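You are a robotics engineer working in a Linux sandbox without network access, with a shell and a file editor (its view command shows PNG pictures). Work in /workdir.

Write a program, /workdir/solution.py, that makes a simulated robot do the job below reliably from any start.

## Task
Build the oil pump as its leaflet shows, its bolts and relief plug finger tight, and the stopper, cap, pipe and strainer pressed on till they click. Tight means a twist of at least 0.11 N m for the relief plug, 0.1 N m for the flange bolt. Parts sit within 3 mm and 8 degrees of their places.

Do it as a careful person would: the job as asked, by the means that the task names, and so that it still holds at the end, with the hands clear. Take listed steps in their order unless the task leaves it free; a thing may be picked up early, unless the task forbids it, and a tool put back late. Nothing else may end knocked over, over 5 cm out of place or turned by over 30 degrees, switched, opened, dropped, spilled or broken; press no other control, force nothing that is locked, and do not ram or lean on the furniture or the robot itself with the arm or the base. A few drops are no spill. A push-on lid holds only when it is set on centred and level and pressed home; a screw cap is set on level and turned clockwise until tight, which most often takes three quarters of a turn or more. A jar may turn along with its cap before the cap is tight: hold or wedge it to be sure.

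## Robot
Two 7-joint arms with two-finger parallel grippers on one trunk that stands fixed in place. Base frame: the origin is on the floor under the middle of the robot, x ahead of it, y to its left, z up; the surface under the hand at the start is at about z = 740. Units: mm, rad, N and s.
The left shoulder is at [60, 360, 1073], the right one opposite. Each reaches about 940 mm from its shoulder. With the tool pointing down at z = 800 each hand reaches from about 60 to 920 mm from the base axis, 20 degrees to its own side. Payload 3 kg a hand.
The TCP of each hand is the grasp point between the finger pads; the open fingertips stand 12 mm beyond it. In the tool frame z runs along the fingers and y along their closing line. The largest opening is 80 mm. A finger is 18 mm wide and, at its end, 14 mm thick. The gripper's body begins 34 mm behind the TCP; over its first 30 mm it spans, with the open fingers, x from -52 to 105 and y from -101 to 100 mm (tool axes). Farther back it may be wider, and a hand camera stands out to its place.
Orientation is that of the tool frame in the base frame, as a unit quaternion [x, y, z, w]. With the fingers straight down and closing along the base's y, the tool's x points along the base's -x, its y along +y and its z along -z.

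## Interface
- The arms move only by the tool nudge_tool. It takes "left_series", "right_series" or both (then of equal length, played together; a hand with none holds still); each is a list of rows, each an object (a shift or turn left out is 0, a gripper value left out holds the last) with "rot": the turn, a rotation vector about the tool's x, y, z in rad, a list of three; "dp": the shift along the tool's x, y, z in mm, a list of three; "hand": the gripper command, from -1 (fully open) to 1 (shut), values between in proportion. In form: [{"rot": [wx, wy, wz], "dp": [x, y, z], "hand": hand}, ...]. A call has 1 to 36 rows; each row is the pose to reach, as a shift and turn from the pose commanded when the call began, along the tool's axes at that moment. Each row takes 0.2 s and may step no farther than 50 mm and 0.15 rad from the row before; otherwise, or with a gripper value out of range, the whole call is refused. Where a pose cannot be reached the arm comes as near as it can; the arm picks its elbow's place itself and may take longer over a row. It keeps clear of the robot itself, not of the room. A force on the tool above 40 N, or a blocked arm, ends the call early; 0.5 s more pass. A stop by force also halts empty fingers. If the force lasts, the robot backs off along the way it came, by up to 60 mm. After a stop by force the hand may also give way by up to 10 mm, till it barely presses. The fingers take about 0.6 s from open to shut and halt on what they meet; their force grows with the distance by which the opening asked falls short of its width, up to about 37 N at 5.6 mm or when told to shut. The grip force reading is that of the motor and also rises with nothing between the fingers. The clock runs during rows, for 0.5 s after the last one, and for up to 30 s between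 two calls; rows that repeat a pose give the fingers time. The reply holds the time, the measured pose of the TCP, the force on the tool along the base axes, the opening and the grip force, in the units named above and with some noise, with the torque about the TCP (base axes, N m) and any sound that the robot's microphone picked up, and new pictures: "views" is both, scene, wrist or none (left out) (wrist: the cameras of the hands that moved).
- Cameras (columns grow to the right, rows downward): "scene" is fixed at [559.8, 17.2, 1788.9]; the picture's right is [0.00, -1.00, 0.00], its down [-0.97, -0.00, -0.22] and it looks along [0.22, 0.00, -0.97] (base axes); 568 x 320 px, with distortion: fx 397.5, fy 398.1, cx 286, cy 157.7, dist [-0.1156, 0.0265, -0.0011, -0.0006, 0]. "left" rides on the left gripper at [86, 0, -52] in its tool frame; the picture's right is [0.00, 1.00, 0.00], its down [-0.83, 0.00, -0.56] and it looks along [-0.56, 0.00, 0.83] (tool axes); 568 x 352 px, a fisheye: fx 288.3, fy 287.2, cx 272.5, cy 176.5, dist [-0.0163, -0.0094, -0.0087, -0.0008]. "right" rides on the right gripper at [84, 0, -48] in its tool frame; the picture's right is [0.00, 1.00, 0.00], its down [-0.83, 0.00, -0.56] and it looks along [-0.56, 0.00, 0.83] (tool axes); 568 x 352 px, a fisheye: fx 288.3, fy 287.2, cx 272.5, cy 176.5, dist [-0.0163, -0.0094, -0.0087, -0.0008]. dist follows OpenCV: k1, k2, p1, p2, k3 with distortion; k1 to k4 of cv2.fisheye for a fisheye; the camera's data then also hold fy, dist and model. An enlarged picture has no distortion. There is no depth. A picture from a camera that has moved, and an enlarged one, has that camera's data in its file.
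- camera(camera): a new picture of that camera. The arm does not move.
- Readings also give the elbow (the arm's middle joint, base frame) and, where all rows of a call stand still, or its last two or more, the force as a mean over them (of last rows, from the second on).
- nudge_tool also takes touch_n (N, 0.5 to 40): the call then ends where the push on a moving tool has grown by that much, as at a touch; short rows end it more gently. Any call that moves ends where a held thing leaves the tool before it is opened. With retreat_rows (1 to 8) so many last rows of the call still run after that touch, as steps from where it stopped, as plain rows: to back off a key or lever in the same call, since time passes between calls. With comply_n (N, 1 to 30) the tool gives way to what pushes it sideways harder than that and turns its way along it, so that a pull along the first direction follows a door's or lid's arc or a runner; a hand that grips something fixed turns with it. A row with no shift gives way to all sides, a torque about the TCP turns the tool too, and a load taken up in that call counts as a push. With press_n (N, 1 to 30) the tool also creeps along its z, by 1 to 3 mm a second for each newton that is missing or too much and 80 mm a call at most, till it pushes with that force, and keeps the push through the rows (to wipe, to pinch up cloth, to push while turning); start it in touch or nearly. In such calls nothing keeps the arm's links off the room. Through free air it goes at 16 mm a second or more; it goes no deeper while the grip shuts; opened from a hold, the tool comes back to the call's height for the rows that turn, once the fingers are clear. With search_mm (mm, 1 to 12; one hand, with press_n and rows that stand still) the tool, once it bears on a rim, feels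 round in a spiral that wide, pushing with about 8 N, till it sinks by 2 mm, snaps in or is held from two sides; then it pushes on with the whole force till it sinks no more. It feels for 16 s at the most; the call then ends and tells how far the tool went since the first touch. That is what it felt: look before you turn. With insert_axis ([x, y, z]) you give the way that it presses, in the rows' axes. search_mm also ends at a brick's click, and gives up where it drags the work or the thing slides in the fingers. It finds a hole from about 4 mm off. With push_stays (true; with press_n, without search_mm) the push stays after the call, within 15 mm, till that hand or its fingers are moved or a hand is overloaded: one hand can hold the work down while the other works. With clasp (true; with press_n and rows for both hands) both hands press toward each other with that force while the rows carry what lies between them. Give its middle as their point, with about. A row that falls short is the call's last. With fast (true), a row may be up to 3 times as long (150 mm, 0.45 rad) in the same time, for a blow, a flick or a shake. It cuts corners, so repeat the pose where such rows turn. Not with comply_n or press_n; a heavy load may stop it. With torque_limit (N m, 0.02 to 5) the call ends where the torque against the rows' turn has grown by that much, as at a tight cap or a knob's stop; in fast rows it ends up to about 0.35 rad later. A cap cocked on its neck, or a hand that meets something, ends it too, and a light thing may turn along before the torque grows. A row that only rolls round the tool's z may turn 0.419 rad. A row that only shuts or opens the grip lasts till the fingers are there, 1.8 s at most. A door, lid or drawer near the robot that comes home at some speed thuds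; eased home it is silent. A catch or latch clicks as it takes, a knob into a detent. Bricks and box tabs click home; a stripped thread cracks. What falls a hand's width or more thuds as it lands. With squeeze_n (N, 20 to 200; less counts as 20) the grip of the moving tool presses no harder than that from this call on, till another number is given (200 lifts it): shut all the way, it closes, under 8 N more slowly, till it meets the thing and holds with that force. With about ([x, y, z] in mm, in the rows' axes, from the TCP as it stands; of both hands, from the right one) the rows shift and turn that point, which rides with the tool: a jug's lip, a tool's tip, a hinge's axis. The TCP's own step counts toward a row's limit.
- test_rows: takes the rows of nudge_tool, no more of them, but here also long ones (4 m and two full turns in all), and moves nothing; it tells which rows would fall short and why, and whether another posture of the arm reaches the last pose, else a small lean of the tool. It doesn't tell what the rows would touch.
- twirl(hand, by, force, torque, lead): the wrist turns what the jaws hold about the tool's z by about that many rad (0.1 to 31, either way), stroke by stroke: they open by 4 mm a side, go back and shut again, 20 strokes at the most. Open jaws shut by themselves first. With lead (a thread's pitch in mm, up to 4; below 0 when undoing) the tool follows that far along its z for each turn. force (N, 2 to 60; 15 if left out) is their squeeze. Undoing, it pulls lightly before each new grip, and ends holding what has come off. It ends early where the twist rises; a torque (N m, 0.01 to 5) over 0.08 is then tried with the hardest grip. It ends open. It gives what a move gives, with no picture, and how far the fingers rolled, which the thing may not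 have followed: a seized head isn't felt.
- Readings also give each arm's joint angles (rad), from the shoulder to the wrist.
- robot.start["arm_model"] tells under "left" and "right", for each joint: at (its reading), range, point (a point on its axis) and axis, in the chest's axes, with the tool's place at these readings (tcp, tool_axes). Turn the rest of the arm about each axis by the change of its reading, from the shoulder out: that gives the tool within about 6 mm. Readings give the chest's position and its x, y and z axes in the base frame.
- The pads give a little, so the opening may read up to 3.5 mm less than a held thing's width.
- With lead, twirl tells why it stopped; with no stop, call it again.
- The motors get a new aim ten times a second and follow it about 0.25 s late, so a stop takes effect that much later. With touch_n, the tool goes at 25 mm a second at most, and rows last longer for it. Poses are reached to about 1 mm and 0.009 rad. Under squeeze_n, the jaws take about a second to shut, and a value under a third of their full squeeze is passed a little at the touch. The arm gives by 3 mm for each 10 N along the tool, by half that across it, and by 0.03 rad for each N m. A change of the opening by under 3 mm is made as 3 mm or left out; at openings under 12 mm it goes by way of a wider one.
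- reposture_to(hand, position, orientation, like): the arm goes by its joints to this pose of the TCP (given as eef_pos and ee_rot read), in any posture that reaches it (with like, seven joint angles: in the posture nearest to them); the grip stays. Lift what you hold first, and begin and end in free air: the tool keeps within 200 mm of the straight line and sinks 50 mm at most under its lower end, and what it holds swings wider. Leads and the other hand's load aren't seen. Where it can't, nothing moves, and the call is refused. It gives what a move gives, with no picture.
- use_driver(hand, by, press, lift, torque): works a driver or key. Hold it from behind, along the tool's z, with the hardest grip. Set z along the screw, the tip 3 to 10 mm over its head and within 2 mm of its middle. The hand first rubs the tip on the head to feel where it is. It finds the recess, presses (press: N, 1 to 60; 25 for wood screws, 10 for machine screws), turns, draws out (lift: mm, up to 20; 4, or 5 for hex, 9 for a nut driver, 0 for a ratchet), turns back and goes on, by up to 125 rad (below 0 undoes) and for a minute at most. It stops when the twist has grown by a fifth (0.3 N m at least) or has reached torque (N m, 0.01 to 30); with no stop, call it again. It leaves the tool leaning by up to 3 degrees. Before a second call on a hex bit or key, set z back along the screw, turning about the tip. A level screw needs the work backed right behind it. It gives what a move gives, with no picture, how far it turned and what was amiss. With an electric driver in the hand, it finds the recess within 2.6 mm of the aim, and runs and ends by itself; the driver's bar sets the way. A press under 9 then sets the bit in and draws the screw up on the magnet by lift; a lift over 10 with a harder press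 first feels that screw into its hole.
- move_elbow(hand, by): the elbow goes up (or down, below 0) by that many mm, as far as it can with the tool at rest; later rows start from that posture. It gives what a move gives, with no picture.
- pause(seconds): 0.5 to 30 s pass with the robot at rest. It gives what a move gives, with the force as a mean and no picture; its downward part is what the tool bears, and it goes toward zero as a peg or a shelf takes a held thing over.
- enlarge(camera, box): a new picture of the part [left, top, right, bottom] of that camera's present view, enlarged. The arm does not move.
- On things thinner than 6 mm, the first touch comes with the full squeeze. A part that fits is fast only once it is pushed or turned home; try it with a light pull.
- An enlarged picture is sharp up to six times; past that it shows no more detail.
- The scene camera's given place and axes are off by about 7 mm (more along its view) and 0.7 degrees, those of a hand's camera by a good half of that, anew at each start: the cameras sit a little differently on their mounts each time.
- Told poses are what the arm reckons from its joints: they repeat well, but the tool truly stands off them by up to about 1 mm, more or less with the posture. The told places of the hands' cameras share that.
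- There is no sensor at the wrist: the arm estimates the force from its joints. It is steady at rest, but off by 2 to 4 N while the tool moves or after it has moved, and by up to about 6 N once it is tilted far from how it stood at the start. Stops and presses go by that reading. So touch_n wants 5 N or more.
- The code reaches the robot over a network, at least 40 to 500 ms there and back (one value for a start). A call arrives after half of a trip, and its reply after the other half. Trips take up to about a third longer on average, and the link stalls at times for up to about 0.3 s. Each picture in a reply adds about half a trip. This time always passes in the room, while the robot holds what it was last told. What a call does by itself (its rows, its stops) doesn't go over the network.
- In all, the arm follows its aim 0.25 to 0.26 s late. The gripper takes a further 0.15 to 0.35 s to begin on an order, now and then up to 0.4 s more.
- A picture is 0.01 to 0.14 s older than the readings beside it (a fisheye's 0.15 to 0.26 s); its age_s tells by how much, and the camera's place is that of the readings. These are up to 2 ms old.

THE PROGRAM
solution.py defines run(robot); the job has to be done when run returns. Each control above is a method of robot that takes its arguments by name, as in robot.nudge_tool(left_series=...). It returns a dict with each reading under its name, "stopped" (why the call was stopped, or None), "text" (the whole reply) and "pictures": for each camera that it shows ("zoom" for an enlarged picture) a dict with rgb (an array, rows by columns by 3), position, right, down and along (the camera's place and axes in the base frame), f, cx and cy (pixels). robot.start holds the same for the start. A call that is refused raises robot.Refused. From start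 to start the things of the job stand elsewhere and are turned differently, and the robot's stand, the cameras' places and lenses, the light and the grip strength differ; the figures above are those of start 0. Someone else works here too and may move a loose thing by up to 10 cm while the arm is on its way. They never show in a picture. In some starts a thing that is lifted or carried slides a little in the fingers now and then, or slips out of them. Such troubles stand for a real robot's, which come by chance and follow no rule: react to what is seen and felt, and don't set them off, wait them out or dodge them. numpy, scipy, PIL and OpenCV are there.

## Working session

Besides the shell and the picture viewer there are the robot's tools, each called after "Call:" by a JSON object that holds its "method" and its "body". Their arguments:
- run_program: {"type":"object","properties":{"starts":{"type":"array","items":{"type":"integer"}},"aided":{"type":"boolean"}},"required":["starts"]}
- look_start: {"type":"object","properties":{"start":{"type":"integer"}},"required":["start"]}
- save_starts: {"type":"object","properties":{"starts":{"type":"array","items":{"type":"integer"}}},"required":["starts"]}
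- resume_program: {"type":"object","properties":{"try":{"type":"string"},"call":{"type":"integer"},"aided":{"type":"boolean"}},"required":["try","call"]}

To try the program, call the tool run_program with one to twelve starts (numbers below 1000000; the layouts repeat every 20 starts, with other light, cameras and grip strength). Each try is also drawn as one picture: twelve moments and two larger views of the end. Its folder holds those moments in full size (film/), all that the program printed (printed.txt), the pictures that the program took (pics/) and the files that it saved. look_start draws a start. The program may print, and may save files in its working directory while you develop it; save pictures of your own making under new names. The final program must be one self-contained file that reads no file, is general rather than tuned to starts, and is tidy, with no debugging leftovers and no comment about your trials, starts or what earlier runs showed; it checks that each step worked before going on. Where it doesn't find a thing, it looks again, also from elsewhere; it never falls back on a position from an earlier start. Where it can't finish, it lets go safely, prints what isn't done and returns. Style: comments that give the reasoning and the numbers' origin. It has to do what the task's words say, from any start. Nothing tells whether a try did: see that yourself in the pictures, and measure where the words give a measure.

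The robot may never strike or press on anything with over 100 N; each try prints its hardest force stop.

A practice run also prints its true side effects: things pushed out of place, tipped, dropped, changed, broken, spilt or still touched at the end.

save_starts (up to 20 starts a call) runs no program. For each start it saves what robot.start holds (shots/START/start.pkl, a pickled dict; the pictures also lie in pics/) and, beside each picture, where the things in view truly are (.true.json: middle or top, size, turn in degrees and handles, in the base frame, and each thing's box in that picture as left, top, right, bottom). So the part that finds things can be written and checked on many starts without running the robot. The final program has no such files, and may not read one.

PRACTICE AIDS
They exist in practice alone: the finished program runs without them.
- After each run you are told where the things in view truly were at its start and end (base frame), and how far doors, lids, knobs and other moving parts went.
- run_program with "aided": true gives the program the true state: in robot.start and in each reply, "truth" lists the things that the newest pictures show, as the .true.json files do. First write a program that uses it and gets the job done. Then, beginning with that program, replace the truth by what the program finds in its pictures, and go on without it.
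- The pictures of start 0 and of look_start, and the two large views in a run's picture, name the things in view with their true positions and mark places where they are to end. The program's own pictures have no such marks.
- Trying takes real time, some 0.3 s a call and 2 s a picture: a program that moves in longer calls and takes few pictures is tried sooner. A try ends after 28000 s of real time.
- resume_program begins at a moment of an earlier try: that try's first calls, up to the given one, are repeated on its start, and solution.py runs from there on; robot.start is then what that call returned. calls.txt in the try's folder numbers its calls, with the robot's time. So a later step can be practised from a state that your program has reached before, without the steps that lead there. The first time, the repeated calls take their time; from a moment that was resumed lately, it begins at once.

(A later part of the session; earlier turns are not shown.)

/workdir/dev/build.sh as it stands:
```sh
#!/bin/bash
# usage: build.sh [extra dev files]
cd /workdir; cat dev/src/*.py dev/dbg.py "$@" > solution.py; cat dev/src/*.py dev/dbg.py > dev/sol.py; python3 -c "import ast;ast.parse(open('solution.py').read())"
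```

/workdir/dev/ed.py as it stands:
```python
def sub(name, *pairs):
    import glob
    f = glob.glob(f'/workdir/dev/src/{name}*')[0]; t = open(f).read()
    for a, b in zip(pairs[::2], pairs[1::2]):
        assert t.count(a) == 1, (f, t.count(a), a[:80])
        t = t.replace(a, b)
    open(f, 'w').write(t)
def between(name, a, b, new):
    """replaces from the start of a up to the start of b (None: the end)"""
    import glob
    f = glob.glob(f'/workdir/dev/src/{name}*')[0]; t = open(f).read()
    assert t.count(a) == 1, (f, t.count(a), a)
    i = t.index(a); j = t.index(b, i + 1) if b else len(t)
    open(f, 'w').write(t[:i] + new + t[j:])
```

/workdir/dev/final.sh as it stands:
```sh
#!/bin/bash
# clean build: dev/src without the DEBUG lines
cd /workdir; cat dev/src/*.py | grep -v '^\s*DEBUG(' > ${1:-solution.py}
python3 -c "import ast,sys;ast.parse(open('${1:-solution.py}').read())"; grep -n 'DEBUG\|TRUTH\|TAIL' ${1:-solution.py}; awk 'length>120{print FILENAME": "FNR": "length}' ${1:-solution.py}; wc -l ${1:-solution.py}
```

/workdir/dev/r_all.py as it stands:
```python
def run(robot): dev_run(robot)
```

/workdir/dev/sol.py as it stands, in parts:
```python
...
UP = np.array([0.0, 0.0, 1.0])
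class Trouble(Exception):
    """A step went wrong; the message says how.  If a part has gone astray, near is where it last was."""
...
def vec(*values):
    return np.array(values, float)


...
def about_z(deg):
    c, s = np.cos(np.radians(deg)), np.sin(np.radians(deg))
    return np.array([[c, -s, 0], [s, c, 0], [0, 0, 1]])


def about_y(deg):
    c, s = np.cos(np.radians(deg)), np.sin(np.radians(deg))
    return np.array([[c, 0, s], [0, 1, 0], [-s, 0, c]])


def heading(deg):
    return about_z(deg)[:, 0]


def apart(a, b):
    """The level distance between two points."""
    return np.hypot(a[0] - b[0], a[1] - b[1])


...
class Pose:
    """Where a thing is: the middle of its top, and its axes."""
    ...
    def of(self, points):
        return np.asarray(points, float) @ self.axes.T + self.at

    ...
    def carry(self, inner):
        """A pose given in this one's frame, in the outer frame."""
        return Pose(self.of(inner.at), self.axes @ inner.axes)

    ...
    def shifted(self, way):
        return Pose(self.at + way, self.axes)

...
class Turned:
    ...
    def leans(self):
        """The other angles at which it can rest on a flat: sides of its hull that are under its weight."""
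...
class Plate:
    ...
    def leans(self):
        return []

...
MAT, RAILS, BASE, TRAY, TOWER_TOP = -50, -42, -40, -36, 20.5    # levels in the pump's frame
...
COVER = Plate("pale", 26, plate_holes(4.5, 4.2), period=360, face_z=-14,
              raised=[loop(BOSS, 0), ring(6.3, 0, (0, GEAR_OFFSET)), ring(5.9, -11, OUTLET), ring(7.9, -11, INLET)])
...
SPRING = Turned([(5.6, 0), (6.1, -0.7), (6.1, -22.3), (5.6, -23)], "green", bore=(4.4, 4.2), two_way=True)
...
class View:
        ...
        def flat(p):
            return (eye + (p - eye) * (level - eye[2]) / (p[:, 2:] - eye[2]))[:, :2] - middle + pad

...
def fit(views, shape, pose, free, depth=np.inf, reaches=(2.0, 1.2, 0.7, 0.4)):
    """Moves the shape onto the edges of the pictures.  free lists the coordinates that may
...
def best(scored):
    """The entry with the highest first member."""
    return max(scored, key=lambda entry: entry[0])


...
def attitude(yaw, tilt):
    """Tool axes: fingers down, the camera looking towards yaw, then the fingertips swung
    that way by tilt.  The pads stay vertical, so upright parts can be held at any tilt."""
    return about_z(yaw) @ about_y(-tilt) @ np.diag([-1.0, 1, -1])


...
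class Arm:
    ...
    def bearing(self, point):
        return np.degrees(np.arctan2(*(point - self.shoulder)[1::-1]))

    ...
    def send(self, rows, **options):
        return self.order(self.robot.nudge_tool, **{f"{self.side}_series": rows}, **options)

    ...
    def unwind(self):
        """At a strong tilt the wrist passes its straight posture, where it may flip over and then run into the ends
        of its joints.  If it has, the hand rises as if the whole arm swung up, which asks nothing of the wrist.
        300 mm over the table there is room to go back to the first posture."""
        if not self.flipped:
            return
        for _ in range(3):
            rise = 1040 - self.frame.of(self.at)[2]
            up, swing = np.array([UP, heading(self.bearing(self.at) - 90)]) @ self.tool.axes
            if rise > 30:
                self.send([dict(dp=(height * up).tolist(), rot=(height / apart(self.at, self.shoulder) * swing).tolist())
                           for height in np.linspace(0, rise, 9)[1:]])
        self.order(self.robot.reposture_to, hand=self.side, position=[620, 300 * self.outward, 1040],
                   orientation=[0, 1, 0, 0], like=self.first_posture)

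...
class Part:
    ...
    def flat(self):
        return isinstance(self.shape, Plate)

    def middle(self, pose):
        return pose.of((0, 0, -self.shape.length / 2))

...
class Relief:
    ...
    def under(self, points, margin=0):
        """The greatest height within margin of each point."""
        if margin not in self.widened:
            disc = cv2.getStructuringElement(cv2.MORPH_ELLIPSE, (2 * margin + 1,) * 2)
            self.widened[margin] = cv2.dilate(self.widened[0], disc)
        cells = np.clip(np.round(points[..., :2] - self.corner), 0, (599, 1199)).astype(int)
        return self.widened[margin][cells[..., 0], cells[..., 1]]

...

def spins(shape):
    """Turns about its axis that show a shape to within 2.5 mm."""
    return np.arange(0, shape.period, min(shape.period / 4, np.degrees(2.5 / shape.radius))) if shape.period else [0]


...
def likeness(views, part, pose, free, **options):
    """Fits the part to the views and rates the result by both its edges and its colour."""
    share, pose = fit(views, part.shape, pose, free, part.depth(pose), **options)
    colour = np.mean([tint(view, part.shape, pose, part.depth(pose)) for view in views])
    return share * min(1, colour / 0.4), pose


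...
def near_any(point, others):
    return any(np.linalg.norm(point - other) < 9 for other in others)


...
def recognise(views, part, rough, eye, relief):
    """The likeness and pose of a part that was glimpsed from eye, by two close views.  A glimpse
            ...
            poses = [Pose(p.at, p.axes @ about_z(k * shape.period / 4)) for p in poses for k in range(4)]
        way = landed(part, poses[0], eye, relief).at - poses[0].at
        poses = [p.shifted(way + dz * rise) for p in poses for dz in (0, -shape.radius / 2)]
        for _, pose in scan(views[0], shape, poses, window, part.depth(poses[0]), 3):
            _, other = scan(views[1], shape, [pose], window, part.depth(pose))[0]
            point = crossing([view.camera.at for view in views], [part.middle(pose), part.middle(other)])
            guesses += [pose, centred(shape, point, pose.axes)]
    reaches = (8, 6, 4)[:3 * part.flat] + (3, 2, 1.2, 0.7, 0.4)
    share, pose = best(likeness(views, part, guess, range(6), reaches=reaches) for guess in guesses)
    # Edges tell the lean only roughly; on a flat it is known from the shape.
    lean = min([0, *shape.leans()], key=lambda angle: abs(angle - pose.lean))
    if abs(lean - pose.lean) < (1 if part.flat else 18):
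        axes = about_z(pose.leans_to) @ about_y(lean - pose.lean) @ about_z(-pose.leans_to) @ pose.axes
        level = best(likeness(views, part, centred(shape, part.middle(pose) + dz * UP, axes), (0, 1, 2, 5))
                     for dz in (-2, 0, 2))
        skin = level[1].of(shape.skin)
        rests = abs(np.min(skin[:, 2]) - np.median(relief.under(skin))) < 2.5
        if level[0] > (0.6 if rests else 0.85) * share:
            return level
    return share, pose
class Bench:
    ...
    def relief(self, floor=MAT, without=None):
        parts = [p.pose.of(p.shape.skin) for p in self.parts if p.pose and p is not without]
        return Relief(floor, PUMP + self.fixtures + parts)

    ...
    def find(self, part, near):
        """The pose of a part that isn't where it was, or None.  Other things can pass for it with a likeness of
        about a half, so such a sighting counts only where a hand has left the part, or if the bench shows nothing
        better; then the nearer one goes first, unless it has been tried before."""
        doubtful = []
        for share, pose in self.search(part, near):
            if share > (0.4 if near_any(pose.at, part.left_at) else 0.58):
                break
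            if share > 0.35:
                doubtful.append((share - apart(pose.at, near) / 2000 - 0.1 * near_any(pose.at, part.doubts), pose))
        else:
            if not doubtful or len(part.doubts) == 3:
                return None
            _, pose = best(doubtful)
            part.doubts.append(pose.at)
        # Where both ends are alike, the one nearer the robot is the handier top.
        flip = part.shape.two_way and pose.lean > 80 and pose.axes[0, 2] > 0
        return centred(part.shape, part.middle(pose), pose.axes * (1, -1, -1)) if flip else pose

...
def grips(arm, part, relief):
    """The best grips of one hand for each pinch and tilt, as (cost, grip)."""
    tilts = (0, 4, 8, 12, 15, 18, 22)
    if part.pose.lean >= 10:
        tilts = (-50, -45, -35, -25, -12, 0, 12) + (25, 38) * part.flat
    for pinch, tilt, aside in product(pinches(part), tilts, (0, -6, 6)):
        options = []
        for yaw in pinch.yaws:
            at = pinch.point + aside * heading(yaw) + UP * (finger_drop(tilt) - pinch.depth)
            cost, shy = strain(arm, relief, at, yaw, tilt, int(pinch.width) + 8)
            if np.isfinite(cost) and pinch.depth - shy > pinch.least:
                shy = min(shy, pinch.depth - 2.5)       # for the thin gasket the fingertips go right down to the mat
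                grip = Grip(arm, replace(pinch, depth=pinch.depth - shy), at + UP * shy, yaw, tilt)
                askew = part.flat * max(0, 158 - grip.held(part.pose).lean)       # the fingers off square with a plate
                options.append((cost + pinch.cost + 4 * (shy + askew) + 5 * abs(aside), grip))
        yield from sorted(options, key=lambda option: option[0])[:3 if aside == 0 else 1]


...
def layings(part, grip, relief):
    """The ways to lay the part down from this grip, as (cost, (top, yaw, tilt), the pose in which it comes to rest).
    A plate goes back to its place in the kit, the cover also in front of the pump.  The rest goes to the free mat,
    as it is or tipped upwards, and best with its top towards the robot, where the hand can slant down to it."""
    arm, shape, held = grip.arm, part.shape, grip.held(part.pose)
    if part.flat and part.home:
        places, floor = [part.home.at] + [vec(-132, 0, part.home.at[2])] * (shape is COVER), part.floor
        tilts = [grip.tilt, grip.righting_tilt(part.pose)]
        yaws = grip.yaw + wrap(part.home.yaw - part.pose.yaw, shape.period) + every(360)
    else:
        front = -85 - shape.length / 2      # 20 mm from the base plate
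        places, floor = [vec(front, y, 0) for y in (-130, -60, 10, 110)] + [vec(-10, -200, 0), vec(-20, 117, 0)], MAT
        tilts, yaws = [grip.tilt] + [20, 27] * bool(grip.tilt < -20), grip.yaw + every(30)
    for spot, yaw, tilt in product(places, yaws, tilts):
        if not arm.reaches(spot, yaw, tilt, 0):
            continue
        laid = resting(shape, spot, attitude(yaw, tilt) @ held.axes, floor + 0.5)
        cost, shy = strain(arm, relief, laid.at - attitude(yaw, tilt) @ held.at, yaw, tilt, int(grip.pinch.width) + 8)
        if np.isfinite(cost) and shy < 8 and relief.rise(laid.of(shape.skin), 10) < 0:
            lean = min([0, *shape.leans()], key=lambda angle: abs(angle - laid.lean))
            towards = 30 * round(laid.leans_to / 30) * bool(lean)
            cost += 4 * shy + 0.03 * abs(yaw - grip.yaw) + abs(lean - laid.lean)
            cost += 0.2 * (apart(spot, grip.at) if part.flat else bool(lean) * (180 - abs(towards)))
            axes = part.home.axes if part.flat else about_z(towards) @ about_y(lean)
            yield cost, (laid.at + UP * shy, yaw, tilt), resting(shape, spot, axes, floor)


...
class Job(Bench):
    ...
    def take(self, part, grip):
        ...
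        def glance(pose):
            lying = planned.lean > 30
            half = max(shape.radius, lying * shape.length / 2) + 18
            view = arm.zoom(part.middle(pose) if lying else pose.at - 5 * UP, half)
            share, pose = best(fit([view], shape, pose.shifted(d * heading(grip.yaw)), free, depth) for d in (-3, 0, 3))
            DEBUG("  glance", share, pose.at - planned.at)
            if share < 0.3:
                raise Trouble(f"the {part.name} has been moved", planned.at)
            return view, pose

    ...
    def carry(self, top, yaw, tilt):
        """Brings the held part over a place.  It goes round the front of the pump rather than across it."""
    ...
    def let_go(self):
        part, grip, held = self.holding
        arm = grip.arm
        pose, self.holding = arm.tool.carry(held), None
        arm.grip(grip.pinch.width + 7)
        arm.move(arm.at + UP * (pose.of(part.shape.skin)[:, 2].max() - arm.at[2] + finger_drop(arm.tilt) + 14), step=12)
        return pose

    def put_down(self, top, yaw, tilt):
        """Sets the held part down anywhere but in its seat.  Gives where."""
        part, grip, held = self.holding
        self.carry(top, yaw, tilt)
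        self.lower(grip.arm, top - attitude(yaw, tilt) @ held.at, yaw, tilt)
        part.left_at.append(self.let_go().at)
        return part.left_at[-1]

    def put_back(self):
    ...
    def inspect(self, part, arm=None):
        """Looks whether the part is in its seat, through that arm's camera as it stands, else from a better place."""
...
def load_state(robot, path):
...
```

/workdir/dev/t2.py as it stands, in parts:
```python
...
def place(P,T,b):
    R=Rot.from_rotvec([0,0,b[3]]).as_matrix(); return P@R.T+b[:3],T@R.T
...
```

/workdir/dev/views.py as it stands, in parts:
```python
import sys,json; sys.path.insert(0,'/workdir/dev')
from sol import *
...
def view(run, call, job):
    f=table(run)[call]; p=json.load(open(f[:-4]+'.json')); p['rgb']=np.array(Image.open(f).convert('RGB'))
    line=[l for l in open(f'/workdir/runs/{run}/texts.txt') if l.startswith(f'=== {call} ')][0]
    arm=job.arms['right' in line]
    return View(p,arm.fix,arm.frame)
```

```bash
cd /workdir && show(){ awk -v a="$2" -v b="$3" '$0~a{f=1} f{print} f&&$0~b{exit}' runs/033_start$1/out.txt | grep -v "lower\|glance\|  grip\|  both\|  pump" | cut -c1-175; }; echo == 137; show 137 "collar plan" "FAILED" | head -24; echo == 139; show 139 "strainer plan" "FAILED" | head -30
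```

```text
== 137
[960 4971s] collar plan 0 right 10.0 18 [0.  0.  6.2] 8.0 22 True [ 0.  18.  38.5] 30 18.0
[974 4998s] INJECT collar 7 11 [  34.9 -151.2   44.8]
[976 4999s] LOST the collar slipped out of the fingers [  34.3 -152.    64.1]
[997 5025s]   examined 0.57 [  40.4 -176.6  -41. ] 0.0 0.94 [  40.  -177.1  -39.2] 0.0 81.48 True T[ 0.2 -0.8 -0.5] 0 -82.0
[997 5026s] collar plan 0 right 54.95 18 [0.  0.  6.2] 8.0 22 True [ 0.  18.  38.5] 30 18.0
[1008 5039s] INJECT collar 5 14 [ 16.8 -68.9  58.4]
[1010 5040s] LOST the collar slipped out of the fingers [ 17.7 -69.   77.2]
[1031 5059s]   examined 0.68 [  25.6 -101.9  -31. ] 0.0 0.46 [  25.  -103.4  -29.2] 0.0 -135.89 True T[ 0.3  0.5 -0.4] 0 -91.0
[1038 5070s]   examined 0.45 [ 17.7 -69.  -25. ] 0.0 0.16 [ 19.7 -67.4 -45.9] 9.98 19.57 False T[  6.4 -35.2  16.2] 0 -91.0
[1044 5078s]   examined 0.26 [  -3.5 -110.4   41. ] 0.0 0.41 [  5.1 -97.7  31.7] 108.64 -18.16 True T[ 24.6  -6.6 -68. ] 0 -91.0
[1062 5101s]   examined 0.33 [-11.9 -95.6  40.3] 18.41 0.34 [  0.6 -95.8  38.7] 0.0 -174.0 True T[ 24.7  -7.  -68.4] 0 -91.0
[1068 5109s]   examined 0.25 [ -5.5 -95.3  44. ] 116.34 0.38 [  4.5 -95.   31.1] 117.7 6.59 True T[ 25.1  -7.3 -68.1] 0 -91.0
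[1112 5167s]   examined 0.32 [-33.5  55.1  32. ] 89.9 0.37 [-33.4  40.2  23.6] 75.02 -98.75 True T[  58.  -147.8  -56.9] 0 -91.0
[1118 5177s]   examined 0.26 [-30.9  48.5  30.3] 31.45 0.26 [-31.4  51.5  30.3] 11.02 106.1 True T[  56.5 -153.4  -60. ] 0 -91.0
[1124 5187s]   examined 0.25 [24.8 52.2 32.5] 56.85 0.34 [34.8 53.4 36.7] 42.82 -0.05 True T[  -6.1 -156.3  -67.7] 0 -91.0
[1130 5197s]   examined 0.22 [28.5 48.6 30.3] 40.06 0.31 [33.6 39.6 23.9] 45.9 13.03 True T[  -4.7 -141.7  -55.1] 0 -91.0
[1148 5223s]   examined 0.21 [36.3 59.9 26. ] 84.55 0.34 [38.4 52.3 22.8] 76.18 13.32 True T[  -8.4 -154.1  -56.3] 0 -91.0
[1168 5247s]   examined 0.32 [  53.1 -372.7  -33.7] 24.65 0.4 [  70.2 -376.4  -36.8] 4.39 -153.59 True T[-45.5 273.3   7.1] 0 -91.0
[1174 5256s]   examined 0.29 [  58.2 -378.9  -33.5] 55.68 0.41 [  70.3 -376.5  -36.7] 4.13 -138.65 True T[-45.5 273.4   7. ] 0 -91.0
[1218 5311s]   examined 0.27 [-113.3  198.8   -5.5] 60.34 0.23 [-115.5  189.   -15. ] 33.41 -129.86 True T[ 139.2 -293.9  -15.5] 0 -91.0
[1218 5311s] LOST the collar lies where no hand can take it None
[1243 5336s]   examined 0.67 [  25.5 -101.9  -31. ] 0.0 0.38 [  24.  -104.1  -28.4] 0.0 -161.19 True T[ 1.2  1.2 -1.2] 0 -91.0
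[1249 5345s]   examined 0.28 [  -1.5 -111.3   41. ] 0.0 0.37 [ -4.7 -94.8  35.2] 72.49 161.75 True T[ 25.4  -6.5 -68.3] 0 -91.0
[1267 5370s]   examined 0.35 [ -5.5 -96.6  45. ] 0.0 0.34 [  0.7 -96.   38.6] 0.0 -68.15 True T[ 24.5  -6.8 -68.2] 0 -91.0
== 139
[982 2486s] strainer plan 0 right 10.0 4 [0.  0.  1.6] 11.0 44.4 True [-38.    0.   91.7] 30 4.0
[996 2523s] INJECT strainer 8 11 [ -56.1 -138.2    7.1]
[998 2525s] LOST the strainer slipped out of the fingers [ -56.5 -138.    30.9]
[1019 2576s]   examined 0.55 [ -65.9 -194.9  -28.4] 36.62 0.73 [ -65.6 -200.3  -24.5] 50.11 -85.85 True 
[1019 2576s] strainer plan 0 right -85.85 0 [0. 0. 3.] 9.0 44.4 True [-38.    0.   91.7] 30 50.11
[1031 2611s] LOST the strainer slipped out of the fingers [-49.7 -98.1  61.8]
[1053 2679s]   examined 0.6 [ -66.4 -125.6  -26.1] 0.0 0.61 [ -70.2 -131.1  -24.5] 50.11 -125.06 True 
[1053 2680s] strainer plan 0 left -125.06 -12 [0.  0.  4.6] 9.0 44.4 True [-38.    0.   91.7] -30 38.11
[1066 2718s] INJECT strainer 3 19 [ -63.4 -101.6   56.2]
[1068 2720s] LOST the strainer slipped out of the fingers [ -64.5 -104.3   78.3]
[1092 2785s]   examined 0.49 [ -95.1 -154.6  -49.9] 175.27 0.49 [ -96.1 -155.3  -50.7] 180.0 127.0 True 
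[1098 2800s]   examined 0.45 [ -64.5 -104.3  -18.1] 0.0 0.2 [ -18.2 -138.1  -62.2] 74.49 -107.64 False 
[1109 2817s]   examined 0.28 [-42.9 -23.3  50. ] 67.29 0.3 [-42.3 -11.1  46.3] 43.7 137.39 True 
[1129 2863s]   examined 0.28 [-41.5 -46.6  33.9] 0.0 0.27 [-27.  -42.7  18.1] 5.49 42.41 True 
[1135 2875s]   examined 0.25 [-106.2 -155.4  -32. ] 82.08 0.48 [ -96.3 -155.2  -38.2] 0.0 20.91 True 
[1143 2892s]   examined 0.22 [-24.5 -18.3  44. ] 52.18 0.23 [ 5.8 12.2 33.4] 73.33 138.21 True 
[1149 2903s]   examined 0.22 [-66.8  -2.   66. ] 60.2 0.24 [-24.9 -22.3  30.8] 180.0 -178.14 True 
[1167 2950s]   examined 0.3 [-38.1 -48.2  34.3] 33.44 0.28 [-29.3 -44.9  20.3] 34.62 -146.0 True 
[1177 2965s]   examined 0.24 [-42.8  -2.3  49.6] 53.23 0.24 [-46.   12.4  58. ] 0.0 -115.2 True 
[1183 2979s]   examined 0.21 [ -4.3 -46.6  35.6] 43.09 0.18 [-27.3 -58.4  39.8] 0.0 -127.94 True 
[1201 3028s]   examined 0.44 [ 10.7 -68.6  30.3] 43.53 0.22 [ 24.4 -33.3  14.7] 63.02 89.88 True 
[1207 3042s]   examined 0.33 [-28.4 -58.   31.9] 0.0 0.29 [-21.3 -41.8  13.6] 11.63 118.05 False 
[1213 3055s]   examined 0.28 [-22.5 -51.4  34.3] 33.81 0.18 [-44.2 -16.8  18.6] 180.0 -150.75 True 
[1219 3068s]   examined 0.26 [-38.3 -26.1  16.1] 176.42 0.25 [-33.2  11.8  24.4] 13.95 -108.65 True 
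[1239 3123s]   examined 0.25 [-60.9  15.4  66.3] 39.58 0.26 [-42.4  18.   42.4] 50.11 145.57 True 
[1245 3136s]   examined 0.25 [ 2.6 59.8 10. ] 87.95 0.23 [17.2 44.8 21.4] 0.0 -146.6 True 
[1251 3153s]   examined 0.25 [-45.4 -10.6  46.3] 34.49 0.28 [-34.4 -12.2  23.1] 16.52 27.68 True 
[1257 3166s]   examined 0.24 [-44.5  23.1  30.1] 175.77 0.25 [-38.   16.7  21.9] 171.58 -67.37 True 
[1275 3210s]   examined 0.33 [-43.5  30.6  56. ] 91.18 0.27 [-43.2  41.5  63.8] 90.0 -176.72 True 
[1281 3226s]   examined 0.26 [-29.6  47.   45.6] 56.95 0.24 [-29.3  45.5  46.5] 50.11 105.17 True 
```

```bash
cd /workdir && python3 - <<'EOF'
import re,glob,collections,numpy as np
T=collections.defaultdict(list); F=collections.defaultdict(list); W=collections.defaultdict(list)
for f in sorted(glob.glob('runs/02[79]_*/out.txt')+glob.glob('runs/03[03]_*/out.txt')):
    part=None
    for l in open(f):
        l=l.split('] ',1)[-1]
        m=re.match(r'(.*) plan 0',l)
        if m: part=re.sub(r' \d','',m.group(1))
        m=re.match(r'\s*examined \S+ \[.*?\] \S+ (\S+) \[.*?\] (\S+) \S+ (\S+) T\[(.*?)\] (\d+)',l)
        if m and m.group(3)=='True':
            s,lean,d,tl=float(m.group(1)),float(m.group(2)),np.linalg.norm([float(x) for x in m.group(4).split()]),int(m.group(5))
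            ok=min(abs(lean-tl),abs(180-lean-tl) if part in('dowel','relief spring','collar','gasket') else 99)<15
            (T if d<4.5 and ok else W if d<15 else F)[part].append(s)
for k in T: print(f"{k:15} n={len(T[k]):2} true lowest",sorted(T[k])[:5],'wrong pose',sorted(W[k])[-3:],'false highest',sorted(F[k])[-3:])
EOF
sed -n '/^\[825 /,/^\[830 /p' runs/033_start135/out.txt | cut -c1-150; grep -n "SPRING\b" dev/src/b_shapes.py; python3 dev/pics.py 033_start135 4 1 744 747 830 905; sed -n 1,110p dev/src/b_shapes.py
```

```text
relief plug     n=11 true lowest [0.43, 0.44, 0.47, 0.85, 0.88] wrong pose [] false highest [0.31, 0.43, 0.44]
cover           n=83 true lowest [0.43, 0.53, 0.58, 0.58, 0.59] wrong pose [] false highest [0.48, 0.48, 0.5]
short gear      n=15 true lowest [0.33, 0.54, 0.57, 0.59, 0.67] wrong pose [0.25, 0.6] false highest [0.41, 0.44, 0.46]
long gear       n=24 true lowest [0.35, 0.4, 0.41, 0.43, 0.49] wrong pose [0.26, 0.31, 0.35] false highest [0.35, 0.46, 0.47]
gasket          n=71 true lowest [0.55, 0.67, 0.73, 0.74, 0.74] wrong pose [0.2] false highest []
dowel           n=25 true lowest [0.72, 0.8, 0.81, 0.81, 0.82] wrong pose [0.49] false highest [0.34, 0.41, 0.42]
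flange bolt     n=23 true lowest [0.6, 0.62, 0.64, 0.65, 0.65] wrong pose [] false highest []
stopper         n= 7 true lowest [0.76, 0.82, 0.86, 0.88, 0.97] wrong pose [] false highest []
sprocket        n=14 true lowest [0.24, 0.62, 0.63, 0.63, 0.67] wrong pose [] false highest [0.39, 0.39, 0.44]
collar          n=11 true lowest [0.38, 0.46, 0.77, 0.79, 0.82] wrong pose [] false highest [0.4, 0.41, 0.41]
relief plunger  n=15 true lowest [0.7, 0.75, 0.86, 0.89, 0.9] wrong pose [0.34] false highest []
relief spring   n=15 true lowest [0.43, 0.44, 0.44, 0.44, 0.44] wrong pose [0.44] false highest []
cap             n= 7 true lowest [0.93, 0.97, 0.97, 0.98, 0.99] wrong pose [] false highest []
pipe            n= 7 true lowest [0.77, 0.87, 0.87, 0.88, 0.9] wrong pose [] false highest []
[825 2166s] relief spring plan 0 left -9.44 0 [0.  0.  6.1] 5.94 23.0 False [-107.8  111.9  -43.3] -99.44 0
[830 2174s]   glance 0.26 [ 0.6 -0.8  0. ]
160:SPRING = Turned([(5.6, 0), (6.1, -0.7), (6.1, -22.3), (5.6, -23)], "green", bore=(4.4, 4.2), two_way=True)
# ------------------------------------------------------------------ shapes
# A shape is a set of edge points with their directions, in a frame whose
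# origin is the middle of the thing's top.

def ring(radius, z, centre=(0, 0)):
    a = np.linspace(0, 2 * np.pi, int(np.clip(5 * radius, 24, 60)), endpoint=False)
    c, s = np.cos(a), np.sin(a)
    return np.column_stack([centre[0] + radius * c, centre[1] + radius * s, z + 0 * a, -s, c, 0 * a])


def line(a, b, spacing=1.5):
    a, b = np.asarray(a, float), np.asarray(b, float)
    n = max(1, int(np.linalg.norm(b - a) / spacing))
    share = (np.arange(n)[:, None] + 0.5) / n
    return np.hstack([a + share * (b - a), np.tile(unit(b - a), (n, 1))])


def loop(corners, z, spacing=1.5):
    pts = [(x, y, z) for x, y in corners]
    return np.vstack([line(a, b, spacing) for a, b in zip(pts, pts[1:] + pts[:1])])


def toothed(count, half_tooth):
    """Outline with one tooth towards -y; half_tooth is (radius, half width), root first."""
    tooth = [(-w, -r) for r, w in half_tooth] + [(w, -r) for r, w in half_tooth[::-1]]
    return np.vstack([np.array(tooth) @ about_z(360 * k / count)[:2, :2].T for k in range(count)])


def hexagon(across_flats):
    """Flats towards +y and -y."""
    a = np.radians(np.arange(0, 360, 60))
    return across_flats / np.sqrt(3) * np.column_stack([np.cos(a), np.sin(a)])


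class Turned:
    """A round part: (radius, z) corners from the top down.  It may have a bore (rim radius, radius), a socket
    underneath (radius), a prism (outline, top z, bottom z) and a crown's outline; two_way if its ends are alike."""

    def __init__(self, profile, colour, bore=None, socket=None, prism=None, period=None, crown=None, two_way=False):
        self.profile, self.two_way = np.array(profile, float), two_way
        self.colour, self.bore, self.prism, self.period = colour, bore, prism, period
        self.length = -self.profile[-1, 1]
        corners, self.lying_spin = list(profile), 0
        edges = [ring(r, z) for r, z in profile if not (prism and prism[2] <= z <= prism[1] + 1)]
        if crown is not None:
            edges.append(loop(crown, 0))
        if socket:
            edges.append(ring(socket, -self.length))
        if bore:
            edges += [ring(bore[0], 0), ring(bore[1], bore[1] - bore[0])]
        if prism:
            outline, top, bottom = prism
            reach = np.linalg.norm(outline, axis=1)
            # On its side it lies on a flat or on two teeth.
            side, self.lying_spin = min(((outline @ heading(-spin)[:2]).max(), spin) for spin in range(period))
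            corners += [(side, top), (side, bottom)]
            edges += [loop(outline, top), loop(outline, bottom, 3)]
            edges += [line((*p, top), (*p, bottom), 4) for p in outline[reach > reach.max() - 0.1]]
            rim = loop(outline, 0, 0.2)
            self.rim = np.arctan2(rim[:, 1], rim[:, 0]), np.hypot(rim[:, 0], rim[:, 1])
        self.corners = np.array(corners, float)
        self.fixed = np.vstack(edges)
        self.radius = np.hypot(*self.fixed[:, :2].T).max()
        depths = np.arange(0.5, self.length, 3)
        radii = np.interp(depths, -self.profile[:, 1], self.profile[:, 0])
        flank = [ring(r, -d)[::2, :3] for r, d in zip(radii, depths)]
        self.skin = np.vstack([self.fixed[:, :3], *flank, (0, 0, -self.length)])
        girth = np.maximum(radii, reach.mean() * (top > -depths) * (-depths > bottom)) if prism else radii
        self.balance = np.average(-depths, weights=girth ** 2)
        # Points within the material, where the pictures should show its colour.
        self.core = np.vstack([ring((r + (bore[1] if bore else 0)) / 2, -d)[::3, :3] for r, d in zip(radii, depths)])

    def leans(self):
        """The other angles at which it can rest on a flat: sides of its hull that are under its weight."""
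        points = np.vstack([self.corners, self.corners * (-1, 1)])
        hull, found = ConvexHull(points), [] if self.two_way or self.length > 40 else [180]
        for ends, (nx, nz, _) in zip(hull.simplices, hull.equations):
            along = (points[ends] - (0, self.balance)) @ (-nz, nx)
            if nx > 0.1 and np.ptp(along) > 6 and along.min() < 4 and along.max() > -4:
                found.append(np.degrees(np.arctan2(nx, -nz)))
        return found

    def holds(self, p):
        """Whether points lie more than 0.15 mm inside the material."""
        r, z = np.hypot(p[..., 0], p[..., 1]) + 0.15, p[..., 2]
        inside = (r < np.interp(-z, -self.profile[:, 1], self.profile[:, 0])) & (z < -0.15) & (z > 0.15 - self.length)
        if self.prism:
            rim = np.interp(np.arctan2(p[..., 1], p[..., 0]), *self.rim, period=2 * np.pi)
            inside |= (r < rim) & (z < self.prism[1] - 0.15) & (z > self.prism[2] + 0.15)
        if self.bore:
            inside &= r - 0.3 > np.maximum(self.bore[1], self.bore[0] + z)
        return inside

    def edges(self, eye):
        """The corners and the flanks' outlines that can be seen from eye."""
        found = [self.fixed]
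        for (r, z0), (r1, z1) in zip(self.profile, self.profile[1:]):
            if r == r1 and z0 - z1 > 2 and np.hypot(*eye[:2]) > r:
                side = np.arccos(r / np.hypot(*eye[:2]))
                for a in np.arctan2(eye[1], eye[0]) + vec(-side, side):
                    x, y = r * np.cos(a), r * np.sin(a)
                    found.append(line((x, y, z0), (x, y, z1), max(0.8, (z0 - z1) / 20)))
        e = np.vstack(found)
        sight = e[:, None, :3] + unit(eye - e[:, :3])[:, None] * np.geomspace(0.5, 70, 22)[:, None]
        return e[~self.holds(sight).any(1)]


class Plate:
    """The body's top, the gasket or the cover: one outline, different holes."""
    radius, two_way, lying_spin = 66, True, 0
```

View /workdir/m0.png

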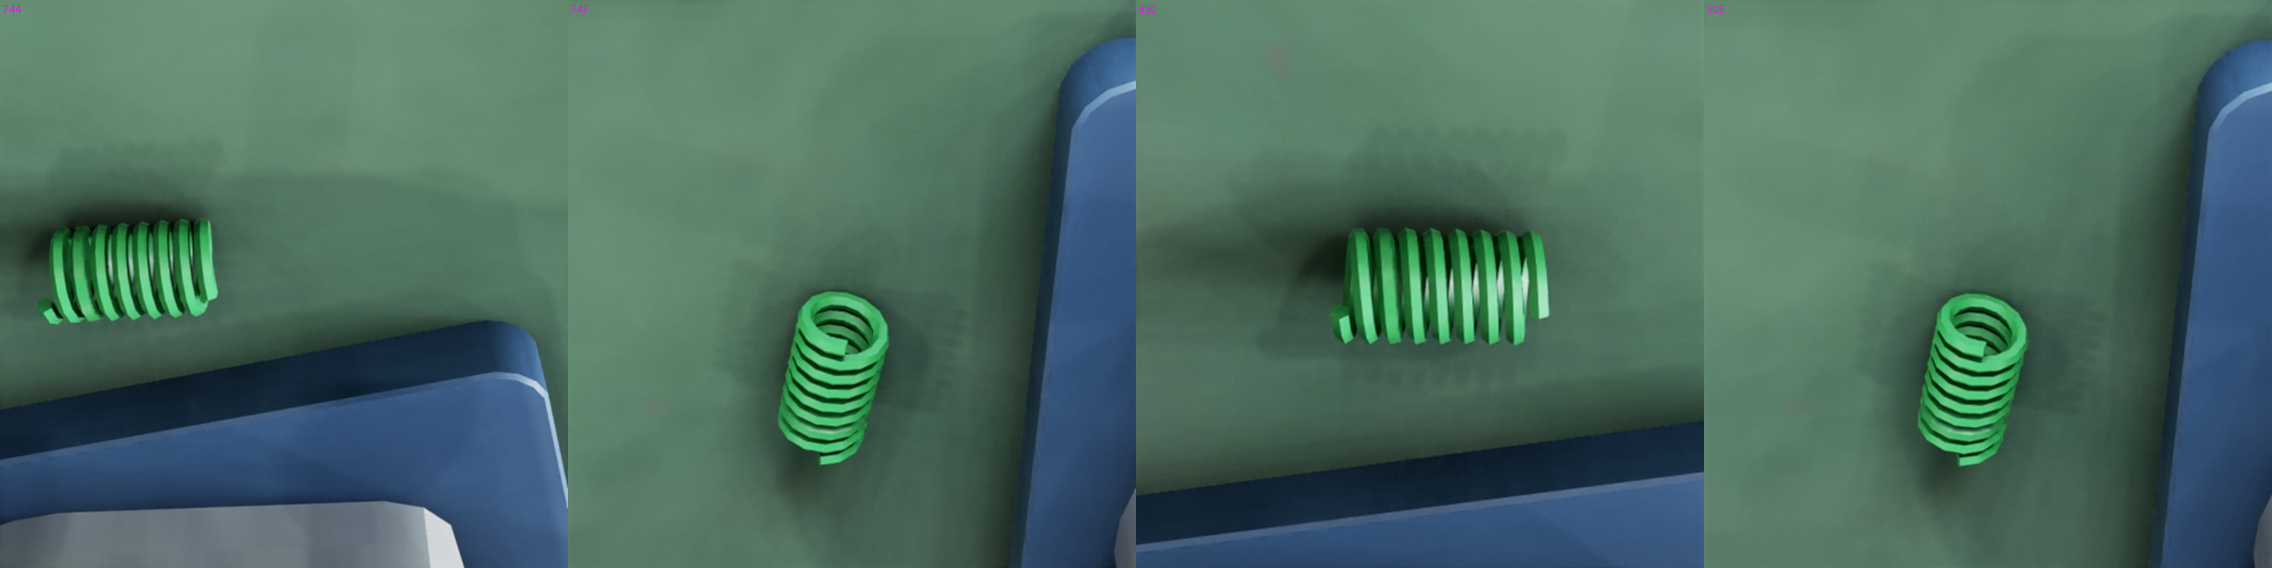

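```bash
cd /workdir && cp -r dev/src dev/src_033 && cat > /tmp/e.py <<'EOF'
import sys; sys.path.insert(0,'/workdir/dev')
from ed import *
sub('d', '''            rise = 1040 - self.frame.of(self.at)[2]
            up, swing = np.array([UP, heading(self.bearing(self.at) - 90)]) @ self.tool.axes
            if rise > 30:
                self.send([dict(dp=(height * up).tolist(), rot=(height / apart(self.at, self.shoulder) * swing).tolist())
''', '''            rise, radius = 1040 - self.frame.of(self.at)[2], apart(self.at, self.shoulder)
            up, swing = np.array([UP, heading(self.bearing(self.at) - 90)]) @ self.tool.axes
            if rise > 30:
                self.send([dict(dp=(height * up).tolist(), rot=(height / radius * swing).tolist())
''')
sub('g', '''            if share > (0.4 if near_any(pose.at, part.left_at) else 0.58):
                break
            if share > 0.35:
                doubtful.append((share - apart(pose.at, near) / 2000 - 0.1 * near_any(pose.at, part.doubts), pose))
''', '''            if share > (0.4 if near_any(part.middle(pose), part.left_at) else 0.55):
                break
            if share > 0.35:
                stale = near_any(part.middle(pose), part.doubts)
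                doubtful.append((share - apart(pose.at, near) / 2000 - 0.1 * stale, pose))
''', 'part.doubts.append(pose.at)', 'part.doubts.append(part.middle(pose))',
'''    share, pose = best(likeness(views, part, guess, range(6), reaches=reaches) for guess in guesses)
    # Edges tell the lean only roughly; on a flat it is known from the shape.
    lean = min([0, *shape.leans()], key=lambda angle: abs(angle - pose.lean))
''', '''    fits = [likeness(views, part, guess, range(6), reaches=reaches) for guess in guesses]
    share, pose = best((share * (1 if can_stay(shape, pose, relief) else 0.7), pose) for share, pose in fits)
    # Edges tell the lean only roughly; on a flat it is known from the shape.
    lean = lean_at_rest(shape, pose)
''', '''def spins(shape):''', '''def lean_at_rest(shape, pose):
    """The nearest lean with which the shape can rest on a flat."""
    return min([0, *shape.leans()], key=lambda angle: abs(angle - pose.lean))


def can_stay(shape, pose, relief):
    """At any other lean it needs something to prop it, which the open mat doesn't have."""
    return abs(lean_at_rest(shape, pose) - pose.lean) < 18 or relief.under(pose.of(shape.skin), 3).max() > MAT + 1


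def spins(shape):''')
sub('h', '''            lean = min([0, *shape.leans()], key=lambda angle: abs(angle - laid.lean))
''', '''            lean = lean_at_rest(shape, laid)
''', '''        part.left_at.append(self.let_go().at)
        return part.left_at[-1]
''', '''        pose = self.let_go()
        part.left_at.append(part.middle(pose))
        return pose.at
''', '''            if share < 0.3:
                raise Trouble(f"the {part.name} has been moved"''', '''            if share < (0.17 if lying and shape is SPRING else 0.3):        # coils have no straight outline
                raise Trouble(f"the {part.name} has been moved"''')
EOF
python3 /tmp/e.py; dev/build.sh dev/r_all.py; cat dev/views.py; cat > dev/t27.py <<'EOF'
import sys,time; sys.path.insert(0,'/workdir/dev')
import sol; from sol import *
import inspect
job=load_state(None,'/workdir/runs/033_start137/state_14.pkl')
src=inspect.getsource(sol.grips)
ns={}; exec(src.replace("tilts = (0, 4, 8, 12, 15, 18, 22)","tilts = (-24, -12, 30, 40, 50)"),sol.__dict__,ns); wide=ns['grips']
p=job.parts[14]; relief=job.relief(without=p)
def test(x,y):
    pose=Pose(vec(x,y,0)); skin=pose.of(p.shape.skin); u=relief.under(skin)
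    if np.ptp(u)>1 and (x,y)!=(25,-103.4): return ' '
    p.pose=Pose(vec(x,y,np.median(u)+p.shape.length))
    for mark,g in (('.',sol.grips),('+',wide)):
        if any(True for a in job.arms for _ in g(a,p,relief)): return mark
    return 'X'
t=time.time(); print(test(25,-103.4), time.time()-t)
for x in range(110,-111,-20): print(f"{x:5}",''.join(test(x,y) for y in range(-170,151,16)),flush=True)
EOF
timeout 560 python3 dev/t27.py
```

```text
import sys,json; sys.path.insert(0,'/workdir/dev')
from sol import *
from pics import table
from PIL import Image
def view(run, call, job):
    f=table(run)[call]; p=json.load(open(f[:-4]+'.json')); p['rgb']=np.array(Image.open(f).convert('RGB'))
    line=[l for l in open(f'/workdir/runs/{run}/texts.txt') if l.startswith(f'=== {call} ')][0]
    arm=job.arms['right' in line]
    return View(p,arm.fix,arm.frame)
X 0.37661266326904297
  110 XXXXXXXXXXXXXXXXX....
   90 ..XXXXXXXXXXXXXXX... 
   70 ..X              ..X 
   50 ... XXX          ... 
   30 ... XXX .        ... 
   10 ...     .        ... 
  -10 ...     .        ... 
  -30 ... ..X .        ... 
  -50  .. ...          ... 
  -70  ..              ... 
  -90  ................... 
 -110  ................... 
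```

```bash
cd /workdir && cat > /tmp/e.py <<'EOF'
import sys; sys.path.insert(0,'/workdir/dev')
from ed import *
between('h', '    def carry(self, top, yaw, tilt):', '        at = top - attitude(yaw, tilt) @ held.at\n        sag', '''    def carry(self, top, yaw, tilt):
        """Brings the held part over a place.  It goes round the front of the pump and its tower
        rather than across them, for no hand reaches what lies close behind those."""
        part, grip, held = self.holding
        arm, start, via = grip.arm, grip.arm.at, []
        if start[1] * top[1] < 0 and abs(start[1]) > 100 and abs(top[1]) > 30:
            via = [(-95, 80 * np.sign(start[1])), (-95, top[1])]
        elif start[1] < -150 < top[1] and part.shape is COVER:      # 104 by 120 mm, it needs a wider berth
            via = [(-95, -205), (-135, -160), (-135, top[1])]
        elif start[1] < -150 and top[1] > -80 and not part.flat:
            via = [(-50, -150), (-50, -80)]
''')
EOF
python3 /tmp/e.py; dev/build.sh dev/r_all.py; cat > dev/t28.py <<'EOF'
import sys; sys.path.insert(0,'/workdir/dev')
from views import *
run='033_start135'; job=load_state(None,f'/workdir/runs/{run}/state_5.pkl'); p=job.parts[5]; p.pose=None; relief=job.relief()
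for a,b,at,lean in ((690,693,(-95.5,13.8,-28.5),0),(738,741,(-89.4,47.3,-30),44),(896,899,(-89.6,47.4,-30),38),(902,905,(-89.1,51.5,-26.5),0)):
    vs=[view(run,a,job),view(run,b,job)]
    s,q=recognise(vs,p,Pose(vec(*at),about_z(80)@about_y(lean)),vec(-200,20,200),relief); print(a,round(s,2),p.middle(q),round(q.lean),round(q.leans_to))
# an empty piece of mat must stay under the lowered threshold
v=view(run,830,job)
print([round(max(fit([v],p.shape,q.shifted(vec(dx+d,dy,0)),(0,1,5))[0] for d in (-3,0,3)),2) for dx,dy in ((0,0),(-20,0),(-22,10),(-22,-10),(20,0))])
EOF
python3 dev/t28.py; timeout 500 python3 dev/mock.py 2>&1 | grep -- "->\|^\[" | cut -c1-130
```

```text
690 0.46 [-92.9  28.1 -42.6] 90 79
738 0.39 [-91.9  30.1 -44. ] 90 -101
896 0.42 [-91.5  30.2 -44.9] 90 -100
902 0.54 [-92.9  27.  -43.7] 90 80
[np.float64(0.3), np.float64(0.03), np.float64(0.01), np.float64(0.01), np.float64(0.17)]
   -> 11 21 []
   -> 20 39 []
   -> 37 64 []
   -> 54 89 []
   -> 68 114 []
   -> 81 140 []
   -> 112 191 []
   -> 121 209 []
   -> 134 233 []
   -> 162 271 [(149, 'hand', 1.5, array([-30.,  48.,  38.]), 60), (149, 'hand', 9.5, array([-30.,  48.,  30.]), 60), (152, 'hand',
   -> 192 317 []
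   -> 220 355 []
   -> 247 394 []
   -> 265 420 []
   -> 279 444 []
   -> 289 463 []
   -> 308 496 []
   -> 324 522 []
   -> 346 556 []
[]
```

```bash
cd /workdir && python3 - <<'EOF'
import sys; sys.path.insert(0,'/workdir/dev')
from ed import *
sub('h','(0.17 if lying and shape is SPRING else 0.3):        #','(0.2 if lying and shape is SPRING else 0.3):     #')
EOF
dev/build.sh dev/r_all.py; dev/final.sh; python3 dev/lint.py solution.py; python3 -m pyflakes solution.py 2>&1 | head -3; grep -n -i "open(\|pickle\|truth\|trial\|earlier run\|start [0-9]" solution.py; cp solution.py dev/final_034.py; cp -r dev/src dev/src_034; python3 -c "
import runpy; m=runpy.run_path('solution.py'); print(callable(m['run']), len(m['kit']()))"; du -sh runs
```

```text
1748 solution.py
unused arg leans self
unused arg edges eye
unused arg lower self
unused arg gauge self
unused arg snug self
python3.13: No module named pyflakes
True 19
7.4G	runs
```

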